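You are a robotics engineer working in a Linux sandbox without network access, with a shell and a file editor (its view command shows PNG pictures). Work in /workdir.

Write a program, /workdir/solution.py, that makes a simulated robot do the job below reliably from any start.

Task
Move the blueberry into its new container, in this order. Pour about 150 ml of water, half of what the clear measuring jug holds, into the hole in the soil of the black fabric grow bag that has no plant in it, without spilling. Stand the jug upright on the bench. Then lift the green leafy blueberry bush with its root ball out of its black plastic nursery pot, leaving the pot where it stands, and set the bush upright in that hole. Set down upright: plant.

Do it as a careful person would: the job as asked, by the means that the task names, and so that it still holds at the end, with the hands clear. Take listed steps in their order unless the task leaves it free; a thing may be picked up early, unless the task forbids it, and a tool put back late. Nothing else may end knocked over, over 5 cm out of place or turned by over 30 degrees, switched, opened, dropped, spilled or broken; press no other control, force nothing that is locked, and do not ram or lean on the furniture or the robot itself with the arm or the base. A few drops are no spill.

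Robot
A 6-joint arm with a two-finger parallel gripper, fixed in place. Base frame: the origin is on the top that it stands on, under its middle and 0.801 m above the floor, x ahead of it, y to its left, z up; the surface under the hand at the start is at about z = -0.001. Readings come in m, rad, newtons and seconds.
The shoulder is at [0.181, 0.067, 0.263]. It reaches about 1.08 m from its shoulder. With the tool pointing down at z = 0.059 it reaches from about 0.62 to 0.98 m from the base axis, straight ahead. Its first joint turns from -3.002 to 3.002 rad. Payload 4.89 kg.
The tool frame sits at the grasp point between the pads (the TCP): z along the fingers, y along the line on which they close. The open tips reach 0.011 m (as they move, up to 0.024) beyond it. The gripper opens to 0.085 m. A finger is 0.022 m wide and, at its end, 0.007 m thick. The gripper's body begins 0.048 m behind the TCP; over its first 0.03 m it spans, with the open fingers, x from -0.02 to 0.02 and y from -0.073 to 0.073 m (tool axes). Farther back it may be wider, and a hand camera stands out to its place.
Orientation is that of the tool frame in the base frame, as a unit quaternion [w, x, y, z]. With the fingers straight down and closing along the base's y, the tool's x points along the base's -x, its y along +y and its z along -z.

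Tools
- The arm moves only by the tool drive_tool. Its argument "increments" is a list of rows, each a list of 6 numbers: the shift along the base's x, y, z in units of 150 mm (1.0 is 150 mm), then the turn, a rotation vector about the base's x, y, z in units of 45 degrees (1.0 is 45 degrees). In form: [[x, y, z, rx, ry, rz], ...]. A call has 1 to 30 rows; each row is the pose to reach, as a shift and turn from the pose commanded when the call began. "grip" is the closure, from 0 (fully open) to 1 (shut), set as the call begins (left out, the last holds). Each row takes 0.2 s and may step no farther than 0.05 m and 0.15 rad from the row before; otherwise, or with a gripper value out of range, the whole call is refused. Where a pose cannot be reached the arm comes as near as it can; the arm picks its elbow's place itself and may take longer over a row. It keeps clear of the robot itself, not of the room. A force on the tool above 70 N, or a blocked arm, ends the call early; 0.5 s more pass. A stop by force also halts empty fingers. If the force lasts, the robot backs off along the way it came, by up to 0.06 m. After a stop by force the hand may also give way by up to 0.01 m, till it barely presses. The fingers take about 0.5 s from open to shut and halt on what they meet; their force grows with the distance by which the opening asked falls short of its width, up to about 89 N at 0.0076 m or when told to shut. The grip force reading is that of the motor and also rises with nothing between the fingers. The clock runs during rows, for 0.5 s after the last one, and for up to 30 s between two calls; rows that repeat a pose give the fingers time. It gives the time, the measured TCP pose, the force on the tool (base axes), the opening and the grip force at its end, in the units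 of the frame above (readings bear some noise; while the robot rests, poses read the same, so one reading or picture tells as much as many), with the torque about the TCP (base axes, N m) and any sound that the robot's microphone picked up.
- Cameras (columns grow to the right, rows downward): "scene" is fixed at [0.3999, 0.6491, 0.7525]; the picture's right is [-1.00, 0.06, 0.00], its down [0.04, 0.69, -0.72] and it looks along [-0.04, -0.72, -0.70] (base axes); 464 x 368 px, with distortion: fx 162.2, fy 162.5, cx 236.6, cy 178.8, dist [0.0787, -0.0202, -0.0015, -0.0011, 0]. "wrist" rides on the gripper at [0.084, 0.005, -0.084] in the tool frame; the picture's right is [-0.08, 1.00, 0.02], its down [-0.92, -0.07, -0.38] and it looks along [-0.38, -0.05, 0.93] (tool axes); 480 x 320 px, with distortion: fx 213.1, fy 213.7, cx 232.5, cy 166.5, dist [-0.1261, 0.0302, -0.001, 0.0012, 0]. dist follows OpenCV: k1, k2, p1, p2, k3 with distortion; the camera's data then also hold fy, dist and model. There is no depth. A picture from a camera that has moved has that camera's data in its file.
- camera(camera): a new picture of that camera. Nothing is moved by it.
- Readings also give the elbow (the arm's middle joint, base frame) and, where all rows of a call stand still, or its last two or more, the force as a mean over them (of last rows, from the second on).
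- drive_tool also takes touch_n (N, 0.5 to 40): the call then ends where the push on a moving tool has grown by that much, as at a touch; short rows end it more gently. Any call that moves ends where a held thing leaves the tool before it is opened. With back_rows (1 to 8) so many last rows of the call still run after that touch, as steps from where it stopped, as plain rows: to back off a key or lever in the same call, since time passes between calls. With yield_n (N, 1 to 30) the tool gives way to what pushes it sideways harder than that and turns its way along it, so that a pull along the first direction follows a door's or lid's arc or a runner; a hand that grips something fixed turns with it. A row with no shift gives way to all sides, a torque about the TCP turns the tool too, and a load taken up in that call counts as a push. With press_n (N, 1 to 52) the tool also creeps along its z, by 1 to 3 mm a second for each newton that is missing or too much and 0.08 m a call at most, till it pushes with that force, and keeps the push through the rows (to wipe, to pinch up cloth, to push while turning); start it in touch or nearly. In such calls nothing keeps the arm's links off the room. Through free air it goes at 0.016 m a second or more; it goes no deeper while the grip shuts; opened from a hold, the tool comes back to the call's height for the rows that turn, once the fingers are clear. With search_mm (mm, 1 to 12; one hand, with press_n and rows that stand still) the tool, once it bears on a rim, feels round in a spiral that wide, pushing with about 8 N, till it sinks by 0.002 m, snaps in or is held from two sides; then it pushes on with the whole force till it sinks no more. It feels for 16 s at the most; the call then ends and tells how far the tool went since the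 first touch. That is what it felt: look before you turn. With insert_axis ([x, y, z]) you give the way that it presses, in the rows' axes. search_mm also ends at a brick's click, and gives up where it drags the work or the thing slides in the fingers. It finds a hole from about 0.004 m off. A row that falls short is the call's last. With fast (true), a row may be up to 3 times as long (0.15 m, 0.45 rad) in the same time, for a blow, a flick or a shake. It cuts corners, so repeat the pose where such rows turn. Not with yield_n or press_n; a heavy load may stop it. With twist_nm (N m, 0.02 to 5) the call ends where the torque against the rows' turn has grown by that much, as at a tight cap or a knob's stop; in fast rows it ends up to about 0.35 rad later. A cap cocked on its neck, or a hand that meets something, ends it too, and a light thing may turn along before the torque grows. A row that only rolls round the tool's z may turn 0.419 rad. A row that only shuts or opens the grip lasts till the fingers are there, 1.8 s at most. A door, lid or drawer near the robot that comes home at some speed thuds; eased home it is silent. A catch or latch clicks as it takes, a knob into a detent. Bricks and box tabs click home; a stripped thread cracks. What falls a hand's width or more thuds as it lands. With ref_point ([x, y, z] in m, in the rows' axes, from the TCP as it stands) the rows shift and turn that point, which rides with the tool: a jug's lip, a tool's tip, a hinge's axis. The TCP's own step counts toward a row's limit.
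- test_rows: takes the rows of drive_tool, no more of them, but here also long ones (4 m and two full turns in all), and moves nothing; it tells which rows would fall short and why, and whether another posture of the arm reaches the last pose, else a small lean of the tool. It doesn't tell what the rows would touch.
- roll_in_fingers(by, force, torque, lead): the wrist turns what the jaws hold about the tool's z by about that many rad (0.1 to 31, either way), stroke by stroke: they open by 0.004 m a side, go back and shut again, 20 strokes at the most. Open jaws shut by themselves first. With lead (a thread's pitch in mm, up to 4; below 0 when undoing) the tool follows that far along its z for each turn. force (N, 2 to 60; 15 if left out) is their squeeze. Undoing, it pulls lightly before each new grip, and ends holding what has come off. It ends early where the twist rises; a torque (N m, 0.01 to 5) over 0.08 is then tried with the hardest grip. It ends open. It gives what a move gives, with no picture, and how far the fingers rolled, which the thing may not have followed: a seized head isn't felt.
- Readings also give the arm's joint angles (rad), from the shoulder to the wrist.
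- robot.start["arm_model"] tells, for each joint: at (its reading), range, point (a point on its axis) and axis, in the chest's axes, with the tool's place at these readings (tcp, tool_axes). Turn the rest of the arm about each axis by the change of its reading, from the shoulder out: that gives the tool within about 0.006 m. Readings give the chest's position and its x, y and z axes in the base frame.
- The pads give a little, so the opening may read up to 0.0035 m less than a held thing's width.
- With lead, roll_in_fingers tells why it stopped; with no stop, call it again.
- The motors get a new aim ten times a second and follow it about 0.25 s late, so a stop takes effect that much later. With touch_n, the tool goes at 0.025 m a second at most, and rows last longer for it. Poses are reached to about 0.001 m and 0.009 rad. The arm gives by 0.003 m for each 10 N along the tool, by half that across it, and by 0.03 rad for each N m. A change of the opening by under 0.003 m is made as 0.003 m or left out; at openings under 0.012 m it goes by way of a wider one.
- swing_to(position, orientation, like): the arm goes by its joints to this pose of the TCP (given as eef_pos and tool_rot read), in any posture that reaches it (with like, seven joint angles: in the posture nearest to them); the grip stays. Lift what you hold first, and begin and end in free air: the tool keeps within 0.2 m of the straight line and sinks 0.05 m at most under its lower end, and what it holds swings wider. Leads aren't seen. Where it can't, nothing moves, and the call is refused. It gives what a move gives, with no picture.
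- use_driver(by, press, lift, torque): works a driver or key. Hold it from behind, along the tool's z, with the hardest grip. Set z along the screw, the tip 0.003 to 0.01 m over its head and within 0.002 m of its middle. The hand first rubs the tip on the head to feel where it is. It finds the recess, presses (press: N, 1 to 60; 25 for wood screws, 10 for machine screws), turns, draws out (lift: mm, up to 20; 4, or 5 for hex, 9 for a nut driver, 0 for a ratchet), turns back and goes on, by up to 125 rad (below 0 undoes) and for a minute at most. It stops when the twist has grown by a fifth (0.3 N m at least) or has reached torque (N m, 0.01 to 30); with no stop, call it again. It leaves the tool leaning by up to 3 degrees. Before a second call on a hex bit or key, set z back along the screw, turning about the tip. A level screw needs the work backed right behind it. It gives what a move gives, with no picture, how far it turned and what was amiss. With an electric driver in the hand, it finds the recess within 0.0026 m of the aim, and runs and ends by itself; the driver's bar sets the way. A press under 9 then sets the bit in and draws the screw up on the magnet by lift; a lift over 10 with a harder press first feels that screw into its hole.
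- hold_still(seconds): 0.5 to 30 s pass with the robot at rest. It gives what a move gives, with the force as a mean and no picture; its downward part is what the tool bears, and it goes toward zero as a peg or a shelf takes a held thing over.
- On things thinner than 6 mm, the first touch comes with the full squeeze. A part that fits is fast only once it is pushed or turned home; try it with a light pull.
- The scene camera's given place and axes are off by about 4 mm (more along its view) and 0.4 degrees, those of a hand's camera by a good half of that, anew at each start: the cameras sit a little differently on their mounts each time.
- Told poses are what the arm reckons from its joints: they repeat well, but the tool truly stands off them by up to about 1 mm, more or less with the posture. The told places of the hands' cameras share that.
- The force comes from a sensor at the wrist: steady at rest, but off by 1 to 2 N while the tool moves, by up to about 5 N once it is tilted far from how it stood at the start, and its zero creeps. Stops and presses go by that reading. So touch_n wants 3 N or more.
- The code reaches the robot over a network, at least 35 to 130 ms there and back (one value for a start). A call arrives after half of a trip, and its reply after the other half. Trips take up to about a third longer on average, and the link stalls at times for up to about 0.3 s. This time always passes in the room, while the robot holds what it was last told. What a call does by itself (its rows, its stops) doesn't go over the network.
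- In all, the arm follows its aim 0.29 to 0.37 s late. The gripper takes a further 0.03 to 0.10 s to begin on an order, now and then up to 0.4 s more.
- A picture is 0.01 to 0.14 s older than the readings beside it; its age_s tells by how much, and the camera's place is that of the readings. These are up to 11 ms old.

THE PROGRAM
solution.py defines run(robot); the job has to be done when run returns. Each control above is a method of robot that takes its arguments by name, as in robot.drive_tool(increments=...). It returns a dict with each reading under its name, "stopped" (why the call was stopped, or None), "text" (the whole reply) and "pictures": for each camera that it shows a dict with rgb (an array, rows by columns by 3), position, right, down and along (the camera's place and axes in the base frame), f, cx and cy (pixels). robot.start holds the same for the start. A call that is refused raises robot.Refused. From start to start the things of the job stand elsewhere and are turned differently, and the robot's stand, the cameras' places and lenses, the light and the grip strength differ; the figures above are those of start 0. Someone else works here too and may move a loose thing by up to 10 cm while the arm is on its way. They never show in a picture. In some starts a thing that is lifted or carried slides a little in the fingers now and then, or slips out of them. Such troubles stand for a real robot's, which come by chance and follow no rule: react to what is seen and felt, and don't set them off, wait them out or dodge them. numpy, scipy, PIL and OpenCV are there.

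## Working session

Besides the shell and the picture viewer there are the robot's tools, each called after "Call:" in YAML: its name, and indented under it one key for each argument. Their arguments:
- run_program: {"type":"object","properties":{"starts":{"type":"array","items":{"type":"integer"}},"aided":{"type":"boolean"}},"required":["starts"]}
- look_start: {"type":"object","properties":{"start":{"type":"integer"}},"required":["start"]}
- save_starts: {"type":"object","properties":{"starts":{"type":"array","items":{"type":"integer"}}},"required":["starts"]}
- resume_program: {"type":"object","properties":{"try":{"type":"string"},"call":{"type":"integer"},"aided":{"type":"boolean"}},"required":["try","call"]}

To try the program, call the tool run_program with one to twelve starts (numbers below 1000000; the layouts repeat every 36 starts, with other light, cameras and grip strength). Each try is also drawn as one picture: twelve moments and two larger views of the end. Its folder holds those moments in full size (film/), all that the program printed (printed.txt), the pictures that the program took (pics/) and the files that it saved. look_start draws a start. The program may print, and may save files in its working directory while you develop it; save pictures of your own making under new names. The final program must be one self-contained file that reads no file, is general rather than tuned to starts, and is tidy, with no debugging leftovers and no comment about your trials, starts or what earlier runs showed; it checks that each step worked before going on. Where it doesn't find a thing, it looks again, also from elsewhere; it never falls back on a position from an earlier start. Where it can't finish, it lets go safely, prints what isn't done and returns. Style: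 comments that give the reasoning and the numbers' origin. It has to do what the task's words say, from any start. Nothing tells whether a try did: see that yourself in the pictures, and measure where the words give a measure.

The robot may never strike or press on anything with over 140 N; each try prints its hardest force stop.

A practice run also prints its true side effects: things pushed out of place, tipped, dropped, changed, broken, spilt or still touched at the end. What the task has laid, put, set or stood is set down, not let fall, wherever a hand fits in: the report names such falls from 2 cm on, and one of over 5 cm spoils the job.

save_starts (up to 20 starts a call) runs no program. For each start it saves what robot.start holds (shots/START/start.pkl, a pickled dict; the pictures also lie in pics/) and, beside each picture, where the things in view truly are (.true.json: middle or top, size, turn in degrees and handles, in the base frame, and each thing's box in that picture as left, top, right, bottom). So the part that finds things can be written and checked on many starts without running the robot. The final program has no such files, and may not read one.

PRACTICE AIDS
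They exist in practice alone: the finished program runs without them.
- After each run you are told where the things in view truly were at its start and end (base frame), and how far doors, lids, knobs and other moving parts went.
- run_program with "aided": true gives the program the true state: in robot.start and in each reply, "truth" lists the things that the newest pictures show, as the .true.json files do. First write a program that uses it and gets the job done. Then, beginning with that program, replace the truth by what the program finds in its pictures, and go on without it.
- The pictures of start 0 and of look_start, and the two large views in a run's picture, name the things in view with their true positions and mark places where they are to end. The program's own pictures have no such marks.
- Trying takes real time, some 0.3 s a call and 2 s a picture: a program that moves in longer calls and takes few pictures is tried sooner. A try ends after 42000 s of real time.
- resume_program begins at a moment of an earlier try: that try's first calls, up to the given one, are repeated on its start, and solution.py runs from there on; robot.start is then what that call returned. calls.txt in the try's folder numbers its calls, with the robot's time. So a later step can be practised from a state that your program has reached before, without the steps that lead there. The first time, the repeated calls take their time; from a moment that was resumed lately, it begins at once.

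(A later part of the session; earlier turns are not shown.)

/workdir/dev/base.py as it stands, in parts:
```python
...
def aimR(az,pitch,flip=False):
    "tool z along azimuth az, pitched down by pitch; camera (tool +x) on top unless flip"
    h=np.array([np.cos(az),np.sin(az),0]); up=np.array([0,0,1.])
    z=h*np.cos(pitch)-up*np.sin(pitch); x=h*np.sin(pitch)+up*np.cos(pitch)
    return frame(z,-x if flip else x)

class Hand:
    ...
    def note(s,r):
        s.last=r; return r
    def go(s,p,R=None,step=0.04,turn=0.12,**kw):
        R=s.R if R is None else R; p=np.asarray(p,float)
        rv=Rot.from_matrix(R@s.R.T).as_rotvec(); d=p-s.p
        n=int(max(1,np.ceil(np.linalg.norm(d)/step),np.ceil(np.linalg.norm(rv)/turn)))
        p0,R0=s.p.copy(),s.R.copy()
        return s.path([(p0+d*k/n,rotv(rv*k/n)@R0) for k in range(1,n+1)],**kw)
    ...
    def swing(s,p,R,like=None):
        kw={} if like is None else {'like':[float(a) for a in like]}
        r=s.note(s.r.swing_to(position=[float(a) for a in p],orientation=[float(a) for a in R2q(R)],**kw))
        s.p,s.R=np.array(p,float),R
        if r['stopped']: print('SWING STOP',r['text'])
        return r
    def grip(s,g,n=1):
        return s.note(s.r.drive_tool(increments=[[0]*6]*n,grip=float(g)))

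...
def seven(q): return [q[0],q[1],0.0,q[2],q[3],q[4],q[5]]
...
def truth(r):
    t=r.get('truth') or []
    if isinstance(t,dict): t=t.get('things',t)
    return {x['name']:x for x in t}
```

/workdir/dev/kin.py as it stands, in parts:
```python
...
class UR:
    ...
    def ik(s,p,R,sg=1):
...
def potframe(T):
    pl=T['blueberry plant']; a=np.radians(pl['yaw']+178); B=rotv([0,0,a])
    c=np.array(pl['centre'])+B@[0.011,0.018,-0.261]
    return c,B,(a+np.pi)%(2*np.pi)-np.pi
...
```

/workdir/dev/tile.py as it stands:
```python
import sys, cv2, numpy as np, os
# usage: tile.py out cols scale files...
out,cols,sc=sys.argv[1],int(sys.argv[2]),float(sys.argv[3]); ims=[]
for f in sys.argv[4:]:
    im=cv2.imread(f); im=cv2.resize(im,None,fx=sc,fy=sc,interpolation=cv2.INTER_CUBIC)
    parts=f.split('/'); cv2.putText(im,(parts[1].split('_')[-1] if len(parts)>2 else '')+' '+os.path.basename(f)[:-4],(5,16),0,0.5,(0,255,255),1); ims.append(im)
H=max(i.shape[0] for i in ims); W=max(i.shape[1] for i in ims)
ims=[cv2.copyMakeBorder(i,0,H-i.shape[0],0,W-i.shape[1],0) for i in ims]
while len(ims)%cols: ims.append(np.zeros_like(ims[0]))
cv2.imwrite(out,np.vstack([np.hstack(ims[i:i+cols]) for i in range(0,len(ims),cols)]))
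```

View /workdir/dev/a.png

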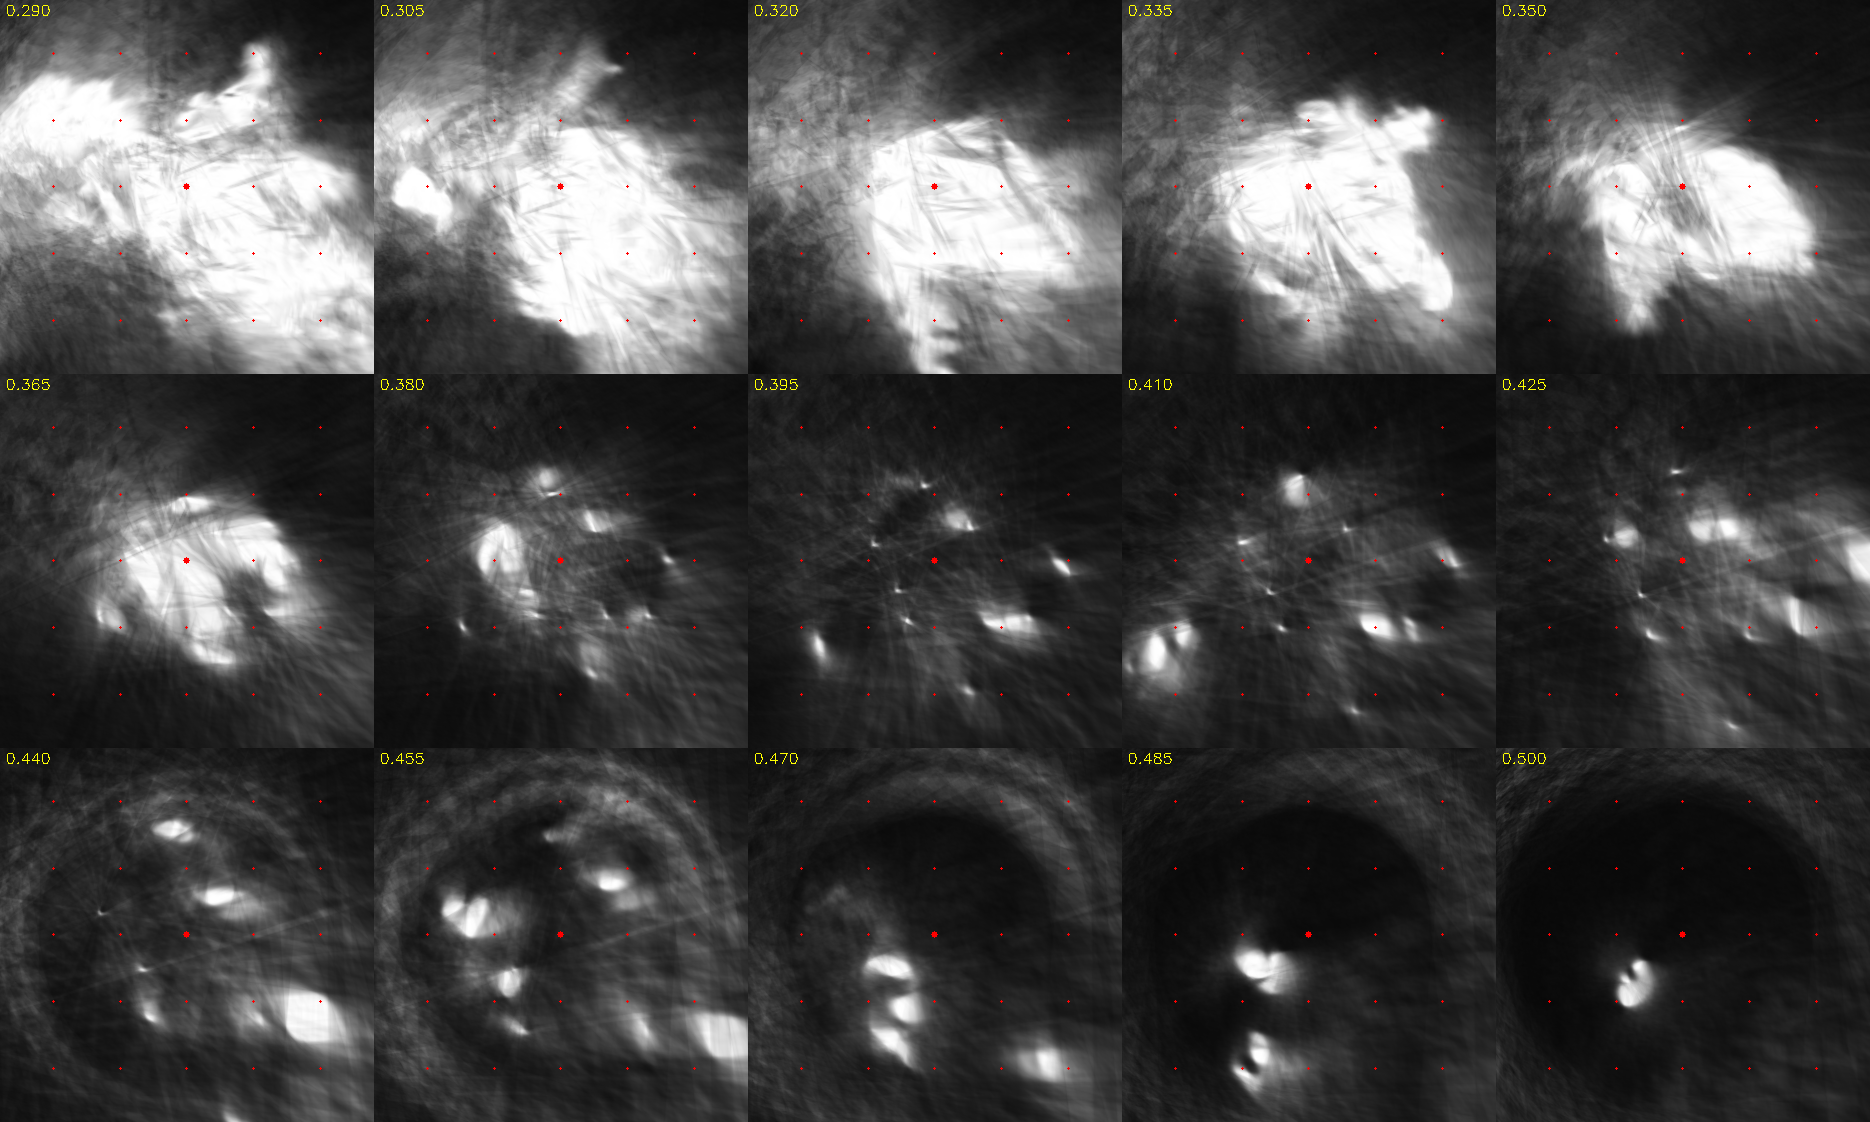

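```bash
cd /workdir && cat >> dev/kin.py <<'E'
def say(h,n):
    r=h.last; print(n,'t',r['clock'],r['eef_pos'],'F',r.get('mean force',r['wrist_force']),'M',r['moment'],'gap',r['finger_gap'],r['gripper_force'],r['stopped'] or '',[l for l in r['text'].split('\n') if ':' not in l or 'sound' in l] or '')
def gap2g(w): return float(np.clip(1-w/0.085,0,1))
def tsay(robot,names,cam='scene'):
    T=truth(robot.camera(camera=cam))
    for n in names:
        if n in T: print('   TRUE',n,T[n]['centre'],T[n]['yaw'],'tilt',T[n]['tilt'],T[n]['foot_top_z'])
    return T
E
cat > dev/ex5.py <<'E'
def run(robot):
    T=truth(robot.start); h=Hand(robot); u=UR(robot.start)
    pot,B,a0=potframe(T)
    k={0.4202:0,0.434:1,0.4534:2,0.5429:3,0.1733:4,0.5083:5}[robot.start['eef_pos'][0]]
    C=lambda z:np.array([np.interp(z,[0.3,0.35,0.395,0.41,0.425,0.44],[-0.03,-0.036,-0.045,-0.049,-0.056,-0.064]),0.013,z])
    D=lambda z:np.array([-0.027-(z-0.395)*0.13,-0.022-(z-0.395)*0.09,z])
    tgt,an,op=[(C(0.403),-20,0.05),(D(0.42),5,0.03),((C(0.405)+D(0.405))/2,10,0.06),(C(0.32),-20,0.05),(C(0.403),-55,0.05),(D(0.48),0,0.07)][k]
    az=np.radians(an)+a0; d=np.array([np.cos(az),np.sin(az),0]); R=aimR(az,0.05)
    t=pot+B@tgt-0.005*d
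    R0=aimR(-0.3,0.17); p=np.array([0.55,-0.15,0.55])
    h.swing(p,R0,seven(u.ik(p,R0,-1))); say(h,'swung')
    h.go(t-0.13*d+[0,0,0.1],R); h.go(t-0.13*d,R,grip=gap2g(op)); 
    if k==0:
        for g in (0.1,0.3,0.5,0.7,0.8,0.85,0.9,0.95,gap2g(op)): h.grip(g); say(h,g)
    h.note(robot.hold_still(seconds=1)); say(h,'pre'); robot.camera(camera='wrist')
    h.go(t,touch_n=3,step=0.02); say(h,'in'); print('short',(t-h.p)@d); robot.camera(camera='wrist')
    w=op
    while w>0:
        w-=0.004; h.grip(gap2g(w)); say(h,('close',round(w,4)))
        if h.last['gripper_force']>25: break
    tsay(robot,['blueberry plant','black nursery pot'])
    for dz in (0.01,0.02,0.05,0.1,0.1):
        h.go(h.p+[0,0,dz],step=0.01); h.note(robot.hold_still(seconds=1)); say(h,'lift'); tsay(robot,['blueberry plant','black nursery pot'])
    robot.camera(camera='wrist')
E
cat dev/base.py dev/kin.py dev/ex5.py > solution.py
```

```text
(no output)
```

Call:
run_program:
  starts: [0,3,11,31,16,32]
  aided: true

```text
start 0: the program ran to its end; ended at 49 s after 38 calls; force stops 0; side effects: nursery pot was pushed out of place; blueberry~s5~leaf is still touched; blueberry~s8~leaf is still touched; picture: runs/008_start0/film.png
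truly, at the start (base frame, m): measuring jug middle [0.791, 0.129, 0.072], turned 176.0 degrees; open grow bag middle [0.355, -0.256, 0.076], turned -178.0 degrees; potting bench top [0.127, -0.35, -0.001], turned -178.0 degrees; blueberry plant middle [0.692, -0.417, 0.26], turned -178.0 degrees; planting hole top [0.355, -0.255, 0.04], turned -178.0 degrees; grow bag rim middle [0.354, -0.256, 0.193]
truly, at the end (base frame, m): measuring jug middle [0.791, 0.129, 0.072], turned 176.0 degrees; open grow bag middle [0.354, -0.255, 0.076], turned -177.0 degrees; potting bench top [0.127, -0.35, -0.001], turned -178.0 degrees; blueberry plant middle [0.684, -0.405, 0.524], turned 177.0 degrees
3.9] M [0.22, 0.5, -0.16] gap 0.0085 0.0  
0.95 t 15.9 [0.529, -0.3394, 0.4021] F [0.35, 0.36, 3.88] M [0.23, 0.52, -0.19] gap 0.0037 0.1  
0.4117647058823529 t 17.0 [0.529, -0.3394, 0.4021] F [0.34, 0.38, 3.88] M [0.22, 0.48, -0.19] gap 0.0497 0.0  
pre t 18.6 [0.529, -0.3394, 0.402] F [0.37, 0.4, 3.88] M [0.23, 0.51, -0.16] gap 0.0497 0.5  
in t 24.5 [0.6511, -0.3841, 0.4015] F [-0.6, 0.2, 2.9] M [0.16, 0.34, -0.12] gap 0.0497 0.1  
short 0.0
('close', 0.046) t 25.7 [0.6511, -0.3841, 0.4015] F [-0.45, 0.12, 2.82] M [0.16, 0.33, -0.13] gap 0.0455 0.0  
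('close', 0.042) t 27.2 [0.6511, -0.3841, 0.4015] F [-0.48, 0.14, 2.85] M [0.16, 0.34, -0.13] gap 0.0416 0.0  
('close', 0.038) t 28.1 [0.651, -0.3841, 0.4015] F [-0.45, 0.16, 2.85] M [0.16, 0.34, -0.12] gap 0.0375 0.1  
('close', 0.034) t 29.3 [0.651, -0.3841, 0.4014] F [-0.54, 0.09, 2.89] M [0.14, 0.31, -0.12] gap 0.0373 24.0  
('close', 0.03) t 30.4 [0.651, -0.3841, 0.4014] F [-0.51, 0.1, 2.91] M [0.17, 0.34, -0.12] gap 0.0373 66.8  
   TRUE blueberry plant [0.692, -0.416, 0.259] -178.0 tilt 0 [0.002, 0.517]
   TRUE black nursery pot [0.703, -0.399, 0.092] -126.0 tilt 0 [-0.001, 0.186]
STOP None 0.0043 [0.6517, -0.3848, 0.4078] [-0.981, 0.239, 0.0, 1.74, 0.344, -0.935, -0.031] [2.4, 0.5, -17.6] []
lift t 33.7 [0.6516, -0.3848, 0.4079] F [2.33, 0.51, -17.69] M [0.41, 0.34, -0.18] gap 0.0368 51.3  
   TRUE blueberry plant [0.694, -0.411, 0.263] -179.0 tilt 3 [-0.002, 0.529]
   TRUE black nursery pot [0.697, -0.397, 0.094] -127.0 tilt 1 [-0.002, 0.189]
lift t 36.6 [0.6515, -0.3842, 0.431] F [1.52, 1.4, -20.54] M [0.43, 0.36, -0.19] gap 0.0368 50.4  
   TRUE blueberry plant [0.697, -0.408, 0.28] 179.0 tilt 12 [-0.011, 0.571]
   TRUE black nursery pot [0.673, -0.385, 0.106] -123.0 tilt 10 [-0.011, 0.223]
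lift t 39.9 [0.6516, -0.3837, 0.4813] F [1.31, 1.6, -19.34] M [0.5, 0.35, -0.2] gap 0.0363 49.0  
   TRUE blueberry plant [0.694, -0.407, 0.326] 178.0 tilt 16 [0.023, 0.63]
   TRUE black nursery pot [0.649, -0.37, 0.11] -105.0 tilt 13 [-0.008, 0.227]
STOP None 0.0043 [0.6515, -0.3839, 0.582] [-0.979, 0.161, 0.0, 1.379, -0.094, -0.939, -0.035] [0.5, 0.6, -19.9] []
lift t 45.1 [0.6515, -0.3839, 0.582] F [0.35, 0.75, -19.84] M [0.28, 0.27, -0.21] gap 0.0363 47.4  
   TRUE blueberry plant [0.685, -0.404, 0.424] 177.0 tilt 21 [0.119, 0.728]
lift t 49.4 [0.6514, -0.3844, 0.6821] F [0.3, 0.55, -19.97] M [0.23, 0.22, -0.24] gap 0.0361 46.4  
   TRUE blueberry plant [0.684, -0.405, 0.524] 177.0 tilt 21 [0.217, 0.832]

start 3: the program ran to its end; ended at 39 s after 32 calls; force stops 0; side effects: none; picture: runs/008_start3/film.png
truly, at the start (base frame, m): measuring jug middle [0.968, -0.043, 0.068], turned -45.0 degrees; open grow bag middle [0.378, -0.239, 0.072], turned -178.0 degrees; potting bench top [0.149, -0.329, -0.005], turned -178.0 degrees; blueberry plant middle [0.712, -0.404, 0.255], turned -178.0 degrees; planting hole top [0.378, -0.238, 0.036], turned -178.0 degrees; grow bag rim middle [0.377, -0.239, 0.188]
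truly, at the end (base frame, m): measuring jug middle [0.968, -0.043, 0.068], turned -45.0 degrees; open grow bag middle [0.378, -0.239, 0.072], turned -178.0 degrees; blueberry plant middle [0.712, -0.405, 0.255], turned -178.0 degrees
.25] gap 0.0852 0.0  
pre t 8.8 [0.5578, -0.4217, 0.414] F [1.84, -2.39, 2.79] M [0.03, 0.41, 0.42] gap 0.03 0.2  
in t 11.1 [0.5888, -0.4186, 0.4146] F [2.5, -2.5, 2.7] M [0.05, 0.45, 0.44] gap 0.03 0.1 stopped in row 3: the force on the tool changed by as much as was asked; the commanded pose now lies on the row's line, as far along as the tool got 
short 0.09928218931857993
('close', 0.026) t 12.2 [0.5887, -0.4198, 0.4147] F [2.45, -2.45, 2.5] M [0.05, 0.38, 0.43] gap 0.026 0.0  
('close', 0.022) t 13.1 [0.5887, -0.4198, 0.4146] F [2.48, -2.47, 2.37] M [0.05, 0.38, 0.46] gap 0.022 0.1  
('close', 0.018) t 14.2 [0.5887, -0.4198, 0.4146] F [2.47, -2.45, 2.36] M [0.05, 0.39, 0.42] gap 0.018 0.0  
('close', 0.014) t 15.1 [0.5887, -0.4198, 0.4146] F [2.47, -2.4, 2.37] M [0.05, 0.38, 0.42] gap 0.014 0.0  
('close', 0.01) t 16.2 [0.5887, -0.4198, 0.4146] F [2.43, -2.43, 2.36] M [0.05, 0.4, 0.45] gap 0.01 0.0  
('close', 0.006) t 17.4 [0.5887, -0.4198, 0.4146] F [2.45, -2.41, 2.37] M [0.05, 0.38, 0.46] gap 0.006 0.1  
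('close', 0.002) t 19.5 [0.5887, -0.4198, 0.4146] F [2.47, -2.42, 2.38] M [0.05, 0.39, 0.42] gap 0.002 0.1  
('close', -0.002) t 21.0 [0.5887, -0.4197, 0.4146] F [2.46, -2.39, 2.39] M [0.05, 0.4, 0.46] gap 0.0 48.1  
   TRUE blueberry plant [0.712, -0.405, 0.255] -178.0 tilt 0 [-0.002, 0.513]
   TRUE black nursery pot [0.724, -0.387, 0.088] -126.0 tilt 0 [-0.005, 0.181]
lift t 23.7 [0.5887, -0.4199, 0.4235] F [2.03, -2.64, 2.23] M [0.05, 0.35, 0.48] gap 0.0 48.2  
   TRUE blueberry plant [0.712, -0.405, 0.255] -178.0 tilt 0 [-0.002, 0.513]
   TRUE black nursery pot [0.724, -0.387, 0.088] -126.0 tilt 0 [-0.005, 0.181]
lift t 26.6 [0.5887, -0.4198, 0.4438] F [2.27, -2.64, 2.46] M [0.04, 0.39, 0.45] gap 0.0 48.3  
   TRUE blueberry plant [0.712, -0.405, 0.255] -178.0 tilt 0 [-0.002, 0.513]
   TRUE black nursery pot [0.724, -0.387, 0.088] -126.0 tilt 0 [-0.005, 0.181]
lift t 30.0 [0.5885, -0.4195, 0.4938] F [1.6, -2.68, 1.99] M [0.05, 0.32, 0.42] gap 0.0 48.0  
   TRUE blueberry plant [0.712, -0.405, 0.255] -178.0 tilt 0 [-0.002, 0.513]
   TRUE black nursery pot [0.724, -0.387, 0.088] -126.0 tilt 0 [-0.005, 0.181]
lift t 34.3 [0.5885, -0.419, 0.5941] F [2.18, -2.29, 2.26] M [0.04, 0.34, 0.4] gap 0.0 48.2  
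   TRUE blueberry plant [0.712, -0.405, 0.255] -178.0 tilt 0 [-0.002, 0.513]
lift t 38.6 [0.5887, -0.4191, 0.6939] F [2.01, -2.22, 2.41] M [0.04, 0.38, 0.4] gap 0.0 48.2  
   TRUE blueberry plant [0.712, -0.405, 0.255] -178.0 tilt 0 [-0.002, 0.513]

start 11: the program ran to its end; ended at 48 s after 39 calls; force stops 0; side effects: none; picture: runs/008_start11/film.png
truly, at the start (base frame, m): measuring jug middle [0.964, 0.088, 0.064], turned -85.0 degrees; open grow bag middle [0.399, -0.27, 0.069], turned -177.0 degrees; potting bench top [0.171, -0.365, -0.008], turned -178.0 degrees; blueberry plant middle [0.736, -0.431, 0.252], turned -178.0 degrees; planting hole top [0.398, -0.27, 0.032], turned -177.0 degrees; grow bag rim middle [0.398, -0.27, 0.185]
truly, at the end (base frame, m): measuring jug middle [0.964, 0.088, 0.064], turned -85.0 degrees; open grow bag middle [0.399, -0.27, 0.069], turned -177.0 degrees; blueberry plant middle [0.736, -0.431, 0.252], turned -177.0 degrees
 
('close', 0.04) t 18.1 [0.6067, -0.4359, 0.3962] F [-4.01, -0.55, -4.79] M [0.09, -0.8, -0.02] gap 0.04 0.1  
('close', 0.036) t 19.6 [0.6067, -0.4359, 0.3962] F [-3.99, -0.54, -4.75] M [0.08, -0.76, -0.04] gap 0.036 0.1  
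('close', 0.032) t 20.6 [0.6067, -0.4359, 0.3962] F [-3.95, -0.55, -4.74] M [0.09, -0.8, -0.01] gap 0.032 0.0  
('close', 0.028) t 21.7 [0.6067, -0.4359, 0.3961] F [-3.95, -0.5, -4.75] M [0.08, -0.79, -0.04] gap 0.028 0.1  
('close', 0.024) t 22.8 [0.6067, -0.4359, 0.3962] F [-3.98, -0.48, -4.75] M [0.08, -0.79, -0.02] gap 0.024 0.0  
('close', 0.02) t 23.9 [0.6067, -0.4359, 0.3962] F [-3.98, -0.49, -4.75] M [0.09, -0.77, -0.05] gap 0.02 0.1  
('close', 0.016) t 24.9 [0.6067, -0.4359, 0.3962] F [-3.95, -0.49, -4.77] M [0.08, -0.8, -0.04] gap 0.016 0.1  
('close', 0.012) t 26.0 [0.6067, -0.4359, 0.3962] F [-3.95, -0.49, -4.78] M [0.08, -0.79, -0.06] gap 0.012 0.0  
('close', 0.008) t 27.1 [0.6067, -0.4359, 0.3962] F [-3.95, -0.52, -4.78] M [0.08, -0.78, -0.05] gap 0.0085 0.0  
('close', 0.004) t 28.4 [0.6067, -0.4359, 0.3962] F [-3.96, -0.49, -4.75] M [0.08, -0.78, -0.03] gap 0.0035 0.1  
('close', -0.0) t 30.0 [0.6066, -0.4359, 0.3962] F [-3.93, -0.45, -4.75] M [0.07, -0.75, 0.0] gap 0.0 58.4  
   TRUE blueberry plant [0.736, -0.431, 0.252] -177.0 tilt 0 [-0.006, 0.51]
   TRUE black nursery pot [0.747, -0.413, 0.085] -125.0 tilt 0 [-0.008, 0.178]
lift t 32.8 [0.6066, -0.4358, 0.4059] F [-4.16, -0.81, -4.9] M [0.09, -0.79, 0.01] gap 0.0 58.0  
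   TRUE blueberry plant [0.736, -0.431, 0.252] -177.0 tilt 0 [-0.006, 0.51]
   TRUE black nursery pot [0.747, -0.413, 0.085] -125.0 tilt 0 [-0.008, 0.178]
lift t 35.7 [0.6067, -0.4359, 0.426] F [-3.76, -0.6, -4.83] M [0.08, -0.76, 0.04] gap 0.0 58.6  
   TRUE blueberry plant [0.736, -0.431, 0.252] -177.0 tilt 0 [-0.006, 0.51]
   TRUE black nursery pot [0.747, -0.413, 0.085] -125.0 tilt 0 [-0.008, 0.178]
lift t 39.0 [0.6067, -0.4357, 0.4759] F [-4.11, -0.74, -5.15] M [0.09, -0.82, 0.02] gap 0.0 58.9  
   TRUE blueberry plant [0.736, -0.431, 0.252] -177.0 tilt 0 [-0.006, 0.51]
   TRUE black nursery pot [0.747, -0.413, 0.085] -125.0 tilt 0 [-0.008, 0.178]
lift t 43.6 [0.6063, -0.4364, 0.5762] F [-4.31, -0.38, -5.15] M [0.07, -0.83, -0.07] gap 0.0 58.0  
   TRUE blueberry plant [0.736, -0.431, 0.252] -177.0 tilt 0 [-0.006, 0.51]
lift t 48.0 [0.6064, -0.4356, 0.6759] F [-3.72, -0.52, -4.9] M [0.09, -0.79, -0.02] gap 0.0 58.4  
   TRUE blueberry plant [0.736, -0.431, 0.252] -177.0 tilt 0 [-0.006, 0.51]

start 31: the program ran to its end; ended at 44 s after 37 calls; force stops 0; side effects: nursery pot was pushed out of place; picture: runs/008_start31/film.png
truly, at the start (base frame, m): measuring jug middle [0.614, 0.045, 0.072], turned -124.0 degrees; open grow bag middle [0.363, -0.267, 0.076], turned 179.0 degrees; potting bench top [0.129, -0.347, -0.001], turned 179.0 degrees; blueberry plant middle [0.689, -0.45, 0.259], turned 179.0 degrees; grow bag rim middle [0.362, -0.267, 0.192]
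truly, at the end (base frame, m): measuring jug middle [0.614, 0.045, 0.072], turned -124.0 degrees; open grow bag middle [0.362, -0.267, 0.076], turned 179.0 degrees; blueberry plant middle [0.591, -0.391, 0.261], turned 179.0 degrees
 -0.17] M [-0.02, -0.2, 0.25] gap 0.0381 0.1  
('close', 0.034) t 15.9 [0.5945, -0.386, 0.3181] F [-2.02, -1.6, -0.18] M [-0.01, -0.16, 0.27] gap 0.0341 0.0  
('close', 0.03) t 16.9 [0.5945, -0.386, 0.3181] F [-2.03, -1.58, -0.19] M [0.0, -0.14, 0.28] gap 0.0299 0.0  
('close', 0.026) t 17.7 [0.5945, -0.386, 0.318] F [-2.01, -1.61, -0.19] M [0.0, -0.15, 0.24] gap 0.026 0.1  
('close', 0.022) t 18.6 [0.5945, -0.386, 0.318] F [-2.03, -1.59, -0.19] M [-0.01, -0.18, 0.27] gap 0.022 0.1  
('close', 0.018) t 19.6 [0.5945, -0.386, 0.3179] F [-2.02, -1.59, -0.21] M [-0.02, -0.2, 0.26] gap 0.018 0.0  
('close', 0.014) t 20.7 [0.5945, -0.386, 0.3179] F [-2.02, -1.58, -0.2] M [0.0, -0.16, 0.29] gap 0.0141 0.0  
('close', 0.01) t 21.7 [0.5945, -0.386, 0.3178] F [-1.99, -1.59, -0.19] M [-0.01, -0.17, 0.24] gap 0.0099 0.0  
('close', 0.006) t 22.7 [0.5945, -0.386, 0.3178] F [-2.03, -1.61, -0.2] M [-0.02, -0.19, 0.28] gap 0.0059 0.0  
('close', 0.002) t 24.6 [0.5946, -0.3861, 0.3178] F [-2.02, -1.63, -0.2] M [-0.01, -0.18, 0.25] gap 0.002 0.0  
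('close', -0.002) t 26.0 [0.5946, -0.3861, 0.3177] F [-2.03, -1.63, -0.2] M [-0.01, -0.18, 0.27] gap 0.0 53.8  
   TRUE blueberry plant [0.689, -0.449, 0.259] 179.0 tilt 0 [0.002, 0.517]
   TRUE black nursery pot [0.701, -0.433, 0.092] -129.0 tilt 0 [-0.001, 0.186]
lift t 28.6 [0.5946, -0.3859, 0.3281] F [-2.35, -1.67, -0.7] M [-0.02, -0.21, 0.27] gap 0.0 53.4  
   TRUE blueberry plant [0.689, -0.449, 0.259] 179.0 tilt 0 [0.002, 0.517]
   TRUE black nursery pot [0.701, -0.433, 0.092] -129.0 tilt 0 [-0.001, 0.186]
lift t 31.5 [0.5943, -0.3857, 0.3483] F [-2.24, -1.68, -0.39] M [-0.02, -0.19, 0.3] gap 0.0 53.8  
   TRUE blueberry plant [0.689, -0.449, 0.259] 179.0 tilt 0 [0.002, 0.517]
   TRUE black nursery pot [0.701, -0.433, 0.092] -129.0 tilt 0 [-0.001, 0.186]
lift t 34.7 [0.5942, -0.386, 0.3982] F [-2.41, -1.51, -0.76] M [-0.05, -0.26, 0.25] gap 0.0 53.5  
   TRUE blueberry plant [0.689, -0.449, 0.259] 179.0 tilt 0 [0.002, 0.517]
   TRUE black nursery pot [0.701, -0.433, 0.092] -129.0 tilt 0 [-0.001, 0.186]
lift t 39.3 [0.594, -0.3865, 0.4994] F [-4.64, -0.93, -0.6] M [-0.01, -0.15, 0.35] gap 0.0 54.0  
   TRUE blueberry plant [0.637, -0.401, 0.272] -179.0 tilt 12 [-0.022, 0.567]
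   TRUE black nursery pot [0.612, -0.374, 0.107] -124.0 tilt 11 [-0.013, 0.227]
lift t 43.6 [0.5943, -0.3857, 0.5982] F [-2.38, -1.42, -0.18] M [-0.01, -0.15, 0.25] gap 0.0 53.8  
   TRUE blueberry plant [0.591, -0.391, 0.261] 179.0 tilt 1 [0.0, 0.522]

start 16: the program ran to its end; ended at 37 s after 27 calls; force stops 0; side effects: nursery pot was pushed out of place; blueberry is still touched; picture: runs/008_start16/film.png
truly, at the start (base frame, m): measuring jug middle [0.807, 0.031, 0.069], turned -177.0 degrees; open grow bag middle [0.36, -0.243, 0.074], turned -176.0 degrees; potting bench top [0.134, -0.344, -0.003], turned -176.0 degrees; blueberry plant middle [0.701, -0.395, 0.257], turned -176.0 degrees; planting hole top [0.359, -0.243, 0.037], turned -176.0 degrees; bottle cap middle [0.201, -0.708, 0.318], turned -141.0 degrees; sack top middle [-0.104, -0.604, 0.329]; grow bag rim middle [0.359, -0.243, 0.19]; pouch top middle [0.021, -0.41, 0.124]
truly, at the end (base frame, m): measuring jug middle [0.807, 0.031, 0.069], turned -177.0 degrees; open grow bag middle [0.36, -0.243, 0.074], turned -176.0 degrees; potting bench top [0.134, -0.344, -0.003], turned -176.0 degrees; blueberry plant middle [0.644, -0.373, 0.487], turned 177.0 degrees
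swung t 3.8 [0.5496, -0.1497, 0.55] F [-1.1, -1.6, -0.5] M [-0.01, -0.2, 0.32] gap 0.0851 0.1  
pre t 8.6 [0.5823, -0.2574, 0.3992] F [-0.02, -2.78, -0.39] M [-0.04, -0.13, 0.23] gap 0.0499 0.1  
in t 14.5 [0.6604, -0.3614, 0.3988] F [-0.1, -2.6, -0.9] M [-0.1, -0.16, 0.19] gap 0.0499 0.1  
short 0.0
('close', 0.046) t 15.7 [0.6604, -0.3615, 0.3988] F [-0.11, -2.38, -0.8] M [-0.1, -0.15, 0.16] gap 0.046 0.0  
('close', 0.042) t 16.7 [0.6603, -0.3615, 0.3988] F [-0.15, -2.32, -0.75] M [-0.07, -0.14, 0.2] gap 0.0451 13.1  
('close', 0.038) t 18.2 [0.6608, -0.3611, 0.3986] F [-0.14, -2.6, -0.61] M [-0.06, -0.01, 0.58] gap 0.046 33.6  
   TRUE blueberry plant [0.7, -0.395, 0.257] -177.0 tilt 0 [0.0, 0.514]
   TRUE black nursery pot [0.711, -0.377, 0.09] -124.0 tilt 0 [-0.003, 0.183]
lift t 21.6 [0.6605, -0.3613, 0.4092] F [0.47, -2.94, -0.39] M [-0.09, -0.24, 0.32] gap 0.0392 4.3  
   TRUE blueberry plant [0.695, -0.391, 0.257] 179.0 tilt 0 [0.0, 0.514]
   TRUE black nursery pot [0.708, -0.374, 0.09] -128.0 tilt 0 [-0.003, 0.183]
STOP stopped in row 3: the held thing left the tool; the commanded pose is now the measured one 0.001 [0.6604, -0.3613, 0.4281] [-0.635, 0.244, 0.0, 1.679, 0.302, -1.857, 0.01] [-0.3, -2.8, -2.1] []
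lift t 24.3 [0.6603, -0.3612, 0.4283] F [-0.18, -2.98, -1.26] M [-0.09, -0.16, 0.27] gap 0.0381 0.0  
   TRUE blueberry plant [0.695, -0.391, 0.257] 179.0 tilt 0 [0.0, 0.514]
   TRUE black nursery pot [0.708, -0.374, 0.09] -128.0 tilt 0 [-0.003, 0.183]
STOP None 0.0064 [0.6603, -0.3612, 0.4717] [-0.635, 0.209, 0.0, 1.63, 0.258, -1.859, 0.016] [-1.1, -2.1, -33.1] []
lift t 27.7 [0.6613, -0.3618, 0.4756] F [0.43, -2.7, -23.65] M [-0.57, -1.0, 0.19] gap 0.0385 3.7  
   TRUE blueberry plant [0.665, -0.378, 0.288] 177.0 tilt 11 [-0.006, 0.582]
   TRUE black nursery pot [0.646, -0.345, 0.099] -130.0 tilt 7 [-0.01, 0.209]
STOP None 0.0068 [0.6611, -0.3618, 0.5784] [-0.635, 0.187, 0.0, 1.361, -0.07, -1.857, 0.01] [0.4, -3.0, -23.1] []
lift t 32.6 [0.661, -0.3619, 0.5782] F [0.22, -2.86, -23.16] M [-0.52, -1.06, 0.18] gap 0.0392 6.1  
   TRUE blueberry plant [0.644, -0.373, 0.387] 177.0 tilt 17 [0.078, 0.695]
lift t 36.9 [0.6605, -0.362, 0.6787] F [0.14, -3.01, -23.33] M [-0.53, -1.06, 0.2] gap 0.0392 6.6  
   TRUE blueberry plant [0.644, -0.373, 0.487] 177.0 tilt 17 [0.179, 0.795]

start 32: the program ran to its end; ended at 56 s after 42 calls; force stops 0; side effects: none; picture: runs/008_start32/film.png
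truly, at the start (base frame, m): measuring jug middle [0.943, -0.045, 0.068], turned -5.0 degrees; open grow bag middle [0.372, -0.224, 0.072], turned -175.0 degrees; potting bench top [0.149, -0.33, -0.005], turned -175.0 degrees; blueberry plant middle [0.716, -0.368, 0.255], turned -175.0 degrees; planting hole top [0.371, -0.224, 0.036], turned -175.0 degrees; grow bag rim middle [0.371, -0.224, 0.188]
truly, at the end (base frame, m): measuring jug middle [0.943, -0.045, 0.068], turned -5.0 degrees; open grow bag middle [0.372, -0.224, 0.072], turned -175.0 degrees; blueberry plant middle [0.721, -0.371, 0.256], turned -173.0 degrees
 6.38] M [0.2, 0.4, 0.47] gap 0.0423 0.7  
('close', 0.038) t 25.0 [0.6612, -0.3824, 0.4744] F [1.46, -3.07, 3.56] M [0.07, 0.24, 0.41] gap 0.0387 0.2  
('close', 0.034) t 26.1 [0.661, -0.3823, 0.4743] F [1.21, -2.04, 2.4] M [-0.02, 0.18, 0.43] gap 0.0339 0.4  
('close', 0.03) t 27.7 [0.6606, -0.382, 0.4744] F [0.58, -1.54, 2.03] M [-0.01, 0.22, 0.5] gap 0.03 0.9  
('close', 0.026) t 28.8 [0.661, -0.3828, 0.4742] F [0.0, -1.88, 2.01] M [0.03, 0.21, 0.49] gap 0.0267 1.8  
('close', 0.022) t 29.6 [0.6605, -0.3827, 0.4741] F [-0.33, -2.31, 1.74] M [0.03, 0.25, 0.43] gap 0.0213 1.1 stopped in row 1: the held thing left the tool; the commanded pose is now the measured one 
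('close', 0.018) t 30.7 [0.66, -0.3824, 0.474] F [-0.66, -2.37, 1.95] M [0.02, 0.25, 0.43] gap 0.018 1.8  
('close', 0.014) t 31.9 [0.6603, -0.3824, 0.474] F [-0.82, -2.51, 2.11] M [0.03, 0.23, 0.43] gap 0.0144 1.9  
('close', 0.01) t 33.0 [0.6596, -0.3824, 0.4742] F [-0.87, -2.72, 2.45] M [0.01, 0.2, 0.43] gap 0.0087 0.1  
('close', 0.006) t 34.6 [0.66, -0.3825, 0.4741] F [-0.69, -3.14, 2.1] M [0.02, 0.2, 0.45] gap 0.006 1.1  
('close', 0.002) t 36.4 [0.6604, -0.3827, 0.4741] F [-0.39, -3.94, 1.88] M [-0.01, 0.22, 0.41] gap 0.0027 0.1  
('close', -0.002) t 38.0 [0.6599, -0.3828, 0.474] F [-0.02, -3.81, 1.74] M [-0.01, 0.24, 0.45] gap 0.0 22.0  
   TRUE blueberry plant [0.722, -0.37, 0.256] -173.0 tilt 1 [-0.003, 0.516]
   TRUE black nursery pot [0.727, -0.351, 0.088] -122.0 tilt 0 [-0.005, 0.182]
lift t 40.7 [0.66, -0.3828, 0.4842] F [-0.17, -3.57, 1.4] M [0.02, 0.2, 0.46] gap 0.0 25.6  
   TRUE blueberry plant [0.722, -0.37, 0.256] -173.0 tilt 1 [-0.004, 0.516]
   TRUE black nursery pot [0.728, -0.351, 0.088] -122.0 tilt 0 [-0.005, 0.182]
lift t 43.5 [0.6604, -0.3819, 0.5043] F [0.74, -3.06, 1.73] M [0.01, 0.19, 0.45] gap 0.0 25.9  
   TRUE blueberry plant [0.721, -0.37, 0.256] -173.0 tilt 1 [-0.004, 0.515]
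   TRUE black nursery pot [0.728, -0.351, 0.088] -122.0 tilt 0 [-0.005, 0.182]
lift t 47.0 [0.6601, -0.3825, 0.5537] F [1.89, -3.46, 1.67] M [0.0, 0.18, 0.46] gap 0.0 26.0  
   TRUE blueberry plant [0.721, -0.371, 0.256] -173.0 tilt 1 [-0.003, 0.514]
lift t 51.3 [0.6606, -0.3822, 0.654] F [2.13, -3.54, 2.01] M [0.0, 0.22, 0.46] gap 0.0 26.0  
   TRUE blueberry plant [0.721, -0.371, 0.256] -173.0 tilt 1 [-0.003, 0.514]
lift t 55.7 [0.6609, -0.3827, 0.7538] F [1.79, -3.23, 1.71] M [0.0, 0.19, 0.42] gap 0.0 26.4  
   TRUE blueberry plant [0.721, -0.371, 0.256] -173.0 tilt 1 [-0.003, 0.514]
```

```bash
cd /workdir; P=runs/008_start0/pics; Q=runs/008_start16/pics; ls $P $Q | grep png | tr '\n' ' ';  python3 dev/tile.py dev/a.png 2 2 $(ls $P/*wrist.png | tail -3) $(ls $P/*scene.png | tail -1) $(ls $Q/*wrist.png | tail -1) $(ls $Q/*scene.png | tail -1); head -14 runs/008_start0/printed.txt; head -14 runs/008_start32/printed.txt
```

```text
000_scene.png 000_wrist.png 017_wrist.png 020_wrist.png 027_scene.png 030_scene.png 033_scene.png 036_scene.png 040_scene.png 043_scene.png 044_wrist.png 000_scene.png 000_wrist.png 006_wrist.png 009_wrist.png 013_scene.png 016_scene.png 019_scene.png 022_scene.png 025_scene.png 028_scene.png 029_wrist.png swung t 3.9 [0.55, -0.1501, 0.5499] F [0.5, 0.9, 2.7] M [0.13, 0.32, -0.25] gap 0.0851 0.0  
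0.1 t 8.0 [0.529, -0.3394, 0.4023] F [0.31, 0.42, 3.84] M [0.21, 0.45, -0.17] gap 0.0773 0.1  
0.3 t 9.1 [0.529, -0.3394, 0.4023] F [0.34, 0.41, 3.81] M [0.22, 0.48, -0.16] gap 0.06 0.1  
0.5 t 10.2 [0.529, -0.3394, 0.4023] F [0.34, 0.38, 3.85] M [0.22, 0.5, -0.17] gap 0.0421 0.0  
0.7 t 11.3 [0.529, -0.3394, 0.4022] F [0.32, 0.39, 3.87] M [0.21, 0.47, -0.19] gap 0.0253 0.0  
0.8 t 12.4 [0.529, -0.3394, 0.4022] F [0.3, 0.41, 3.9] M [0.22, 0.48, -0.19] gap 0.0173 0.1  
0.85 t 13.5 [0.529, -0.3394, 0.4022] F [0.32, 0.41, 3.88] M [0.21, 0.48, -0.18] gap 0.0131 0.0  
0.9 t 14.6 [0.529, -0.3394, 0.4021] F [0.34, 0.4, 3.9] M [0.22, 0.5, -0.16] gap 0.0085 0.0  
0.95 t 15.9 [0.529, -0.3394, 0.4021] F [0.35, 0.36, 3.88] M [0.23, 0.52, -0.19] gap 0.0037 0.1  
0.4117647058823529 t 17.0 [0.529, -0.3394, 0.4021] F [0.34, 0.38, 3.88] M [0.22, 0.48, -0.19] gap 0.0497 0.0  
pre t 18.6 [0.529, -0.3394, 0.402] F [0.37, 0.4, 3.88] M [0.23, 0.51, -0.16] gap 0.0497 0.5  
in t 24.5 [0.6511, -0.3841, 0.4015] F [-0.6, 0.2, 2.9] M [0.16, 0.34, -0.12] gap 0.0497 0.1  
short 0.0
('close', 0.046) t 25.7 [0.6511, -0.3841, 0.4015] F [-0.45, 0.12, 2.82] M [0.16, 0.33, -0.13] gap 0.0455 0.0  
swung t 3.9 [0.5495, -0.1502, 0.5497] F [2.4, -2.3, 2.6] M [0.15, 0.36, 0.2] gap 0.0852 0.0  
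pre t 10.5 [0.5552, -0.3878, 0.4741] F [1.86, -3.28, 2.18] M [-0.01, 0.25, 0.43] gap 0.0699 0.0  
in t 15.8 [0.6617, -0.3831, 0.4741] F [1.8, -3.5, 2.1] M [0.01, 0.25, 0.46] gap 0.0699 0.0 stopped in row 7: the force on the tool changed by as much as was asked; the commanded pose now lies on the row's line, as far along as the tool got 
short 0.022965856676441757
('close', 0.066) t 17.5 [0.6614, -0.3829, 0.4743] F [1.65, -3.29, 2.3] M [0.0, 0.25, 0.44] gap 0.066 0.1  
('close', 0.062) t 18.4 [0.6613, -0.3829, 0.4744] F [1.58, -3.11, 2.61] M [0.04, 0.23, 0.45] gap 0.0624 0.3  
('close', 0.058) t 19.4 [0.6612, -0.3829, 0.4745] F [1.65, -3.13, 3.01] M [0.05, 0.3, 0.46] gap 0.0585 0.1  
('close', 0.054) t 20.5 [0.6609, -0.3828, 0.4745] F [1.58, -3.23, 3.17] M [0.15, 0.33, 0.52] gap 0.0543 0.1  
('close', 0.05) t 21.6 [0.6607, -0.3827, 0.4749] F [1.44, -3.21, 3.87] M [0.02, 0.25, 0.48] gap 0.0504 0.2  
('close', 0.046) t 22.6 [0.6608, -0.3825, 0.4747] F [0.87, -3.37, 5.81] M [0.41, 0.4, 0.51] gap 0.0465 0.0  
('close', 0.042) t 23.8 [0.6604, -0.3823, 0.4745] F [0.96, -3.05, 6.38] M [0.2, 0.4, 0.47] gap 0.0423 0.7  
('close', 0.038) t 25.0 [0.6612, -0.3824, 0.4744] F [1.46, -3.07, 3.56] M [0.07, 0.24, 0.41] gap 0.0387 0.2  
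('close', 0.034) t 26.1 [0.661, -0.3823, 0.4743] F [1.21, -2.04, 2.4] M [-0.02, 0.18, 0.43] gap 0.0339 0.4  
('close', 0.03) t 27.7 [0.6606, -0.382, 0.4744] F [0.58, -1.54, 2.03] M [-0.01, 0.22, 0.5] gap 0.03 0.9  
```

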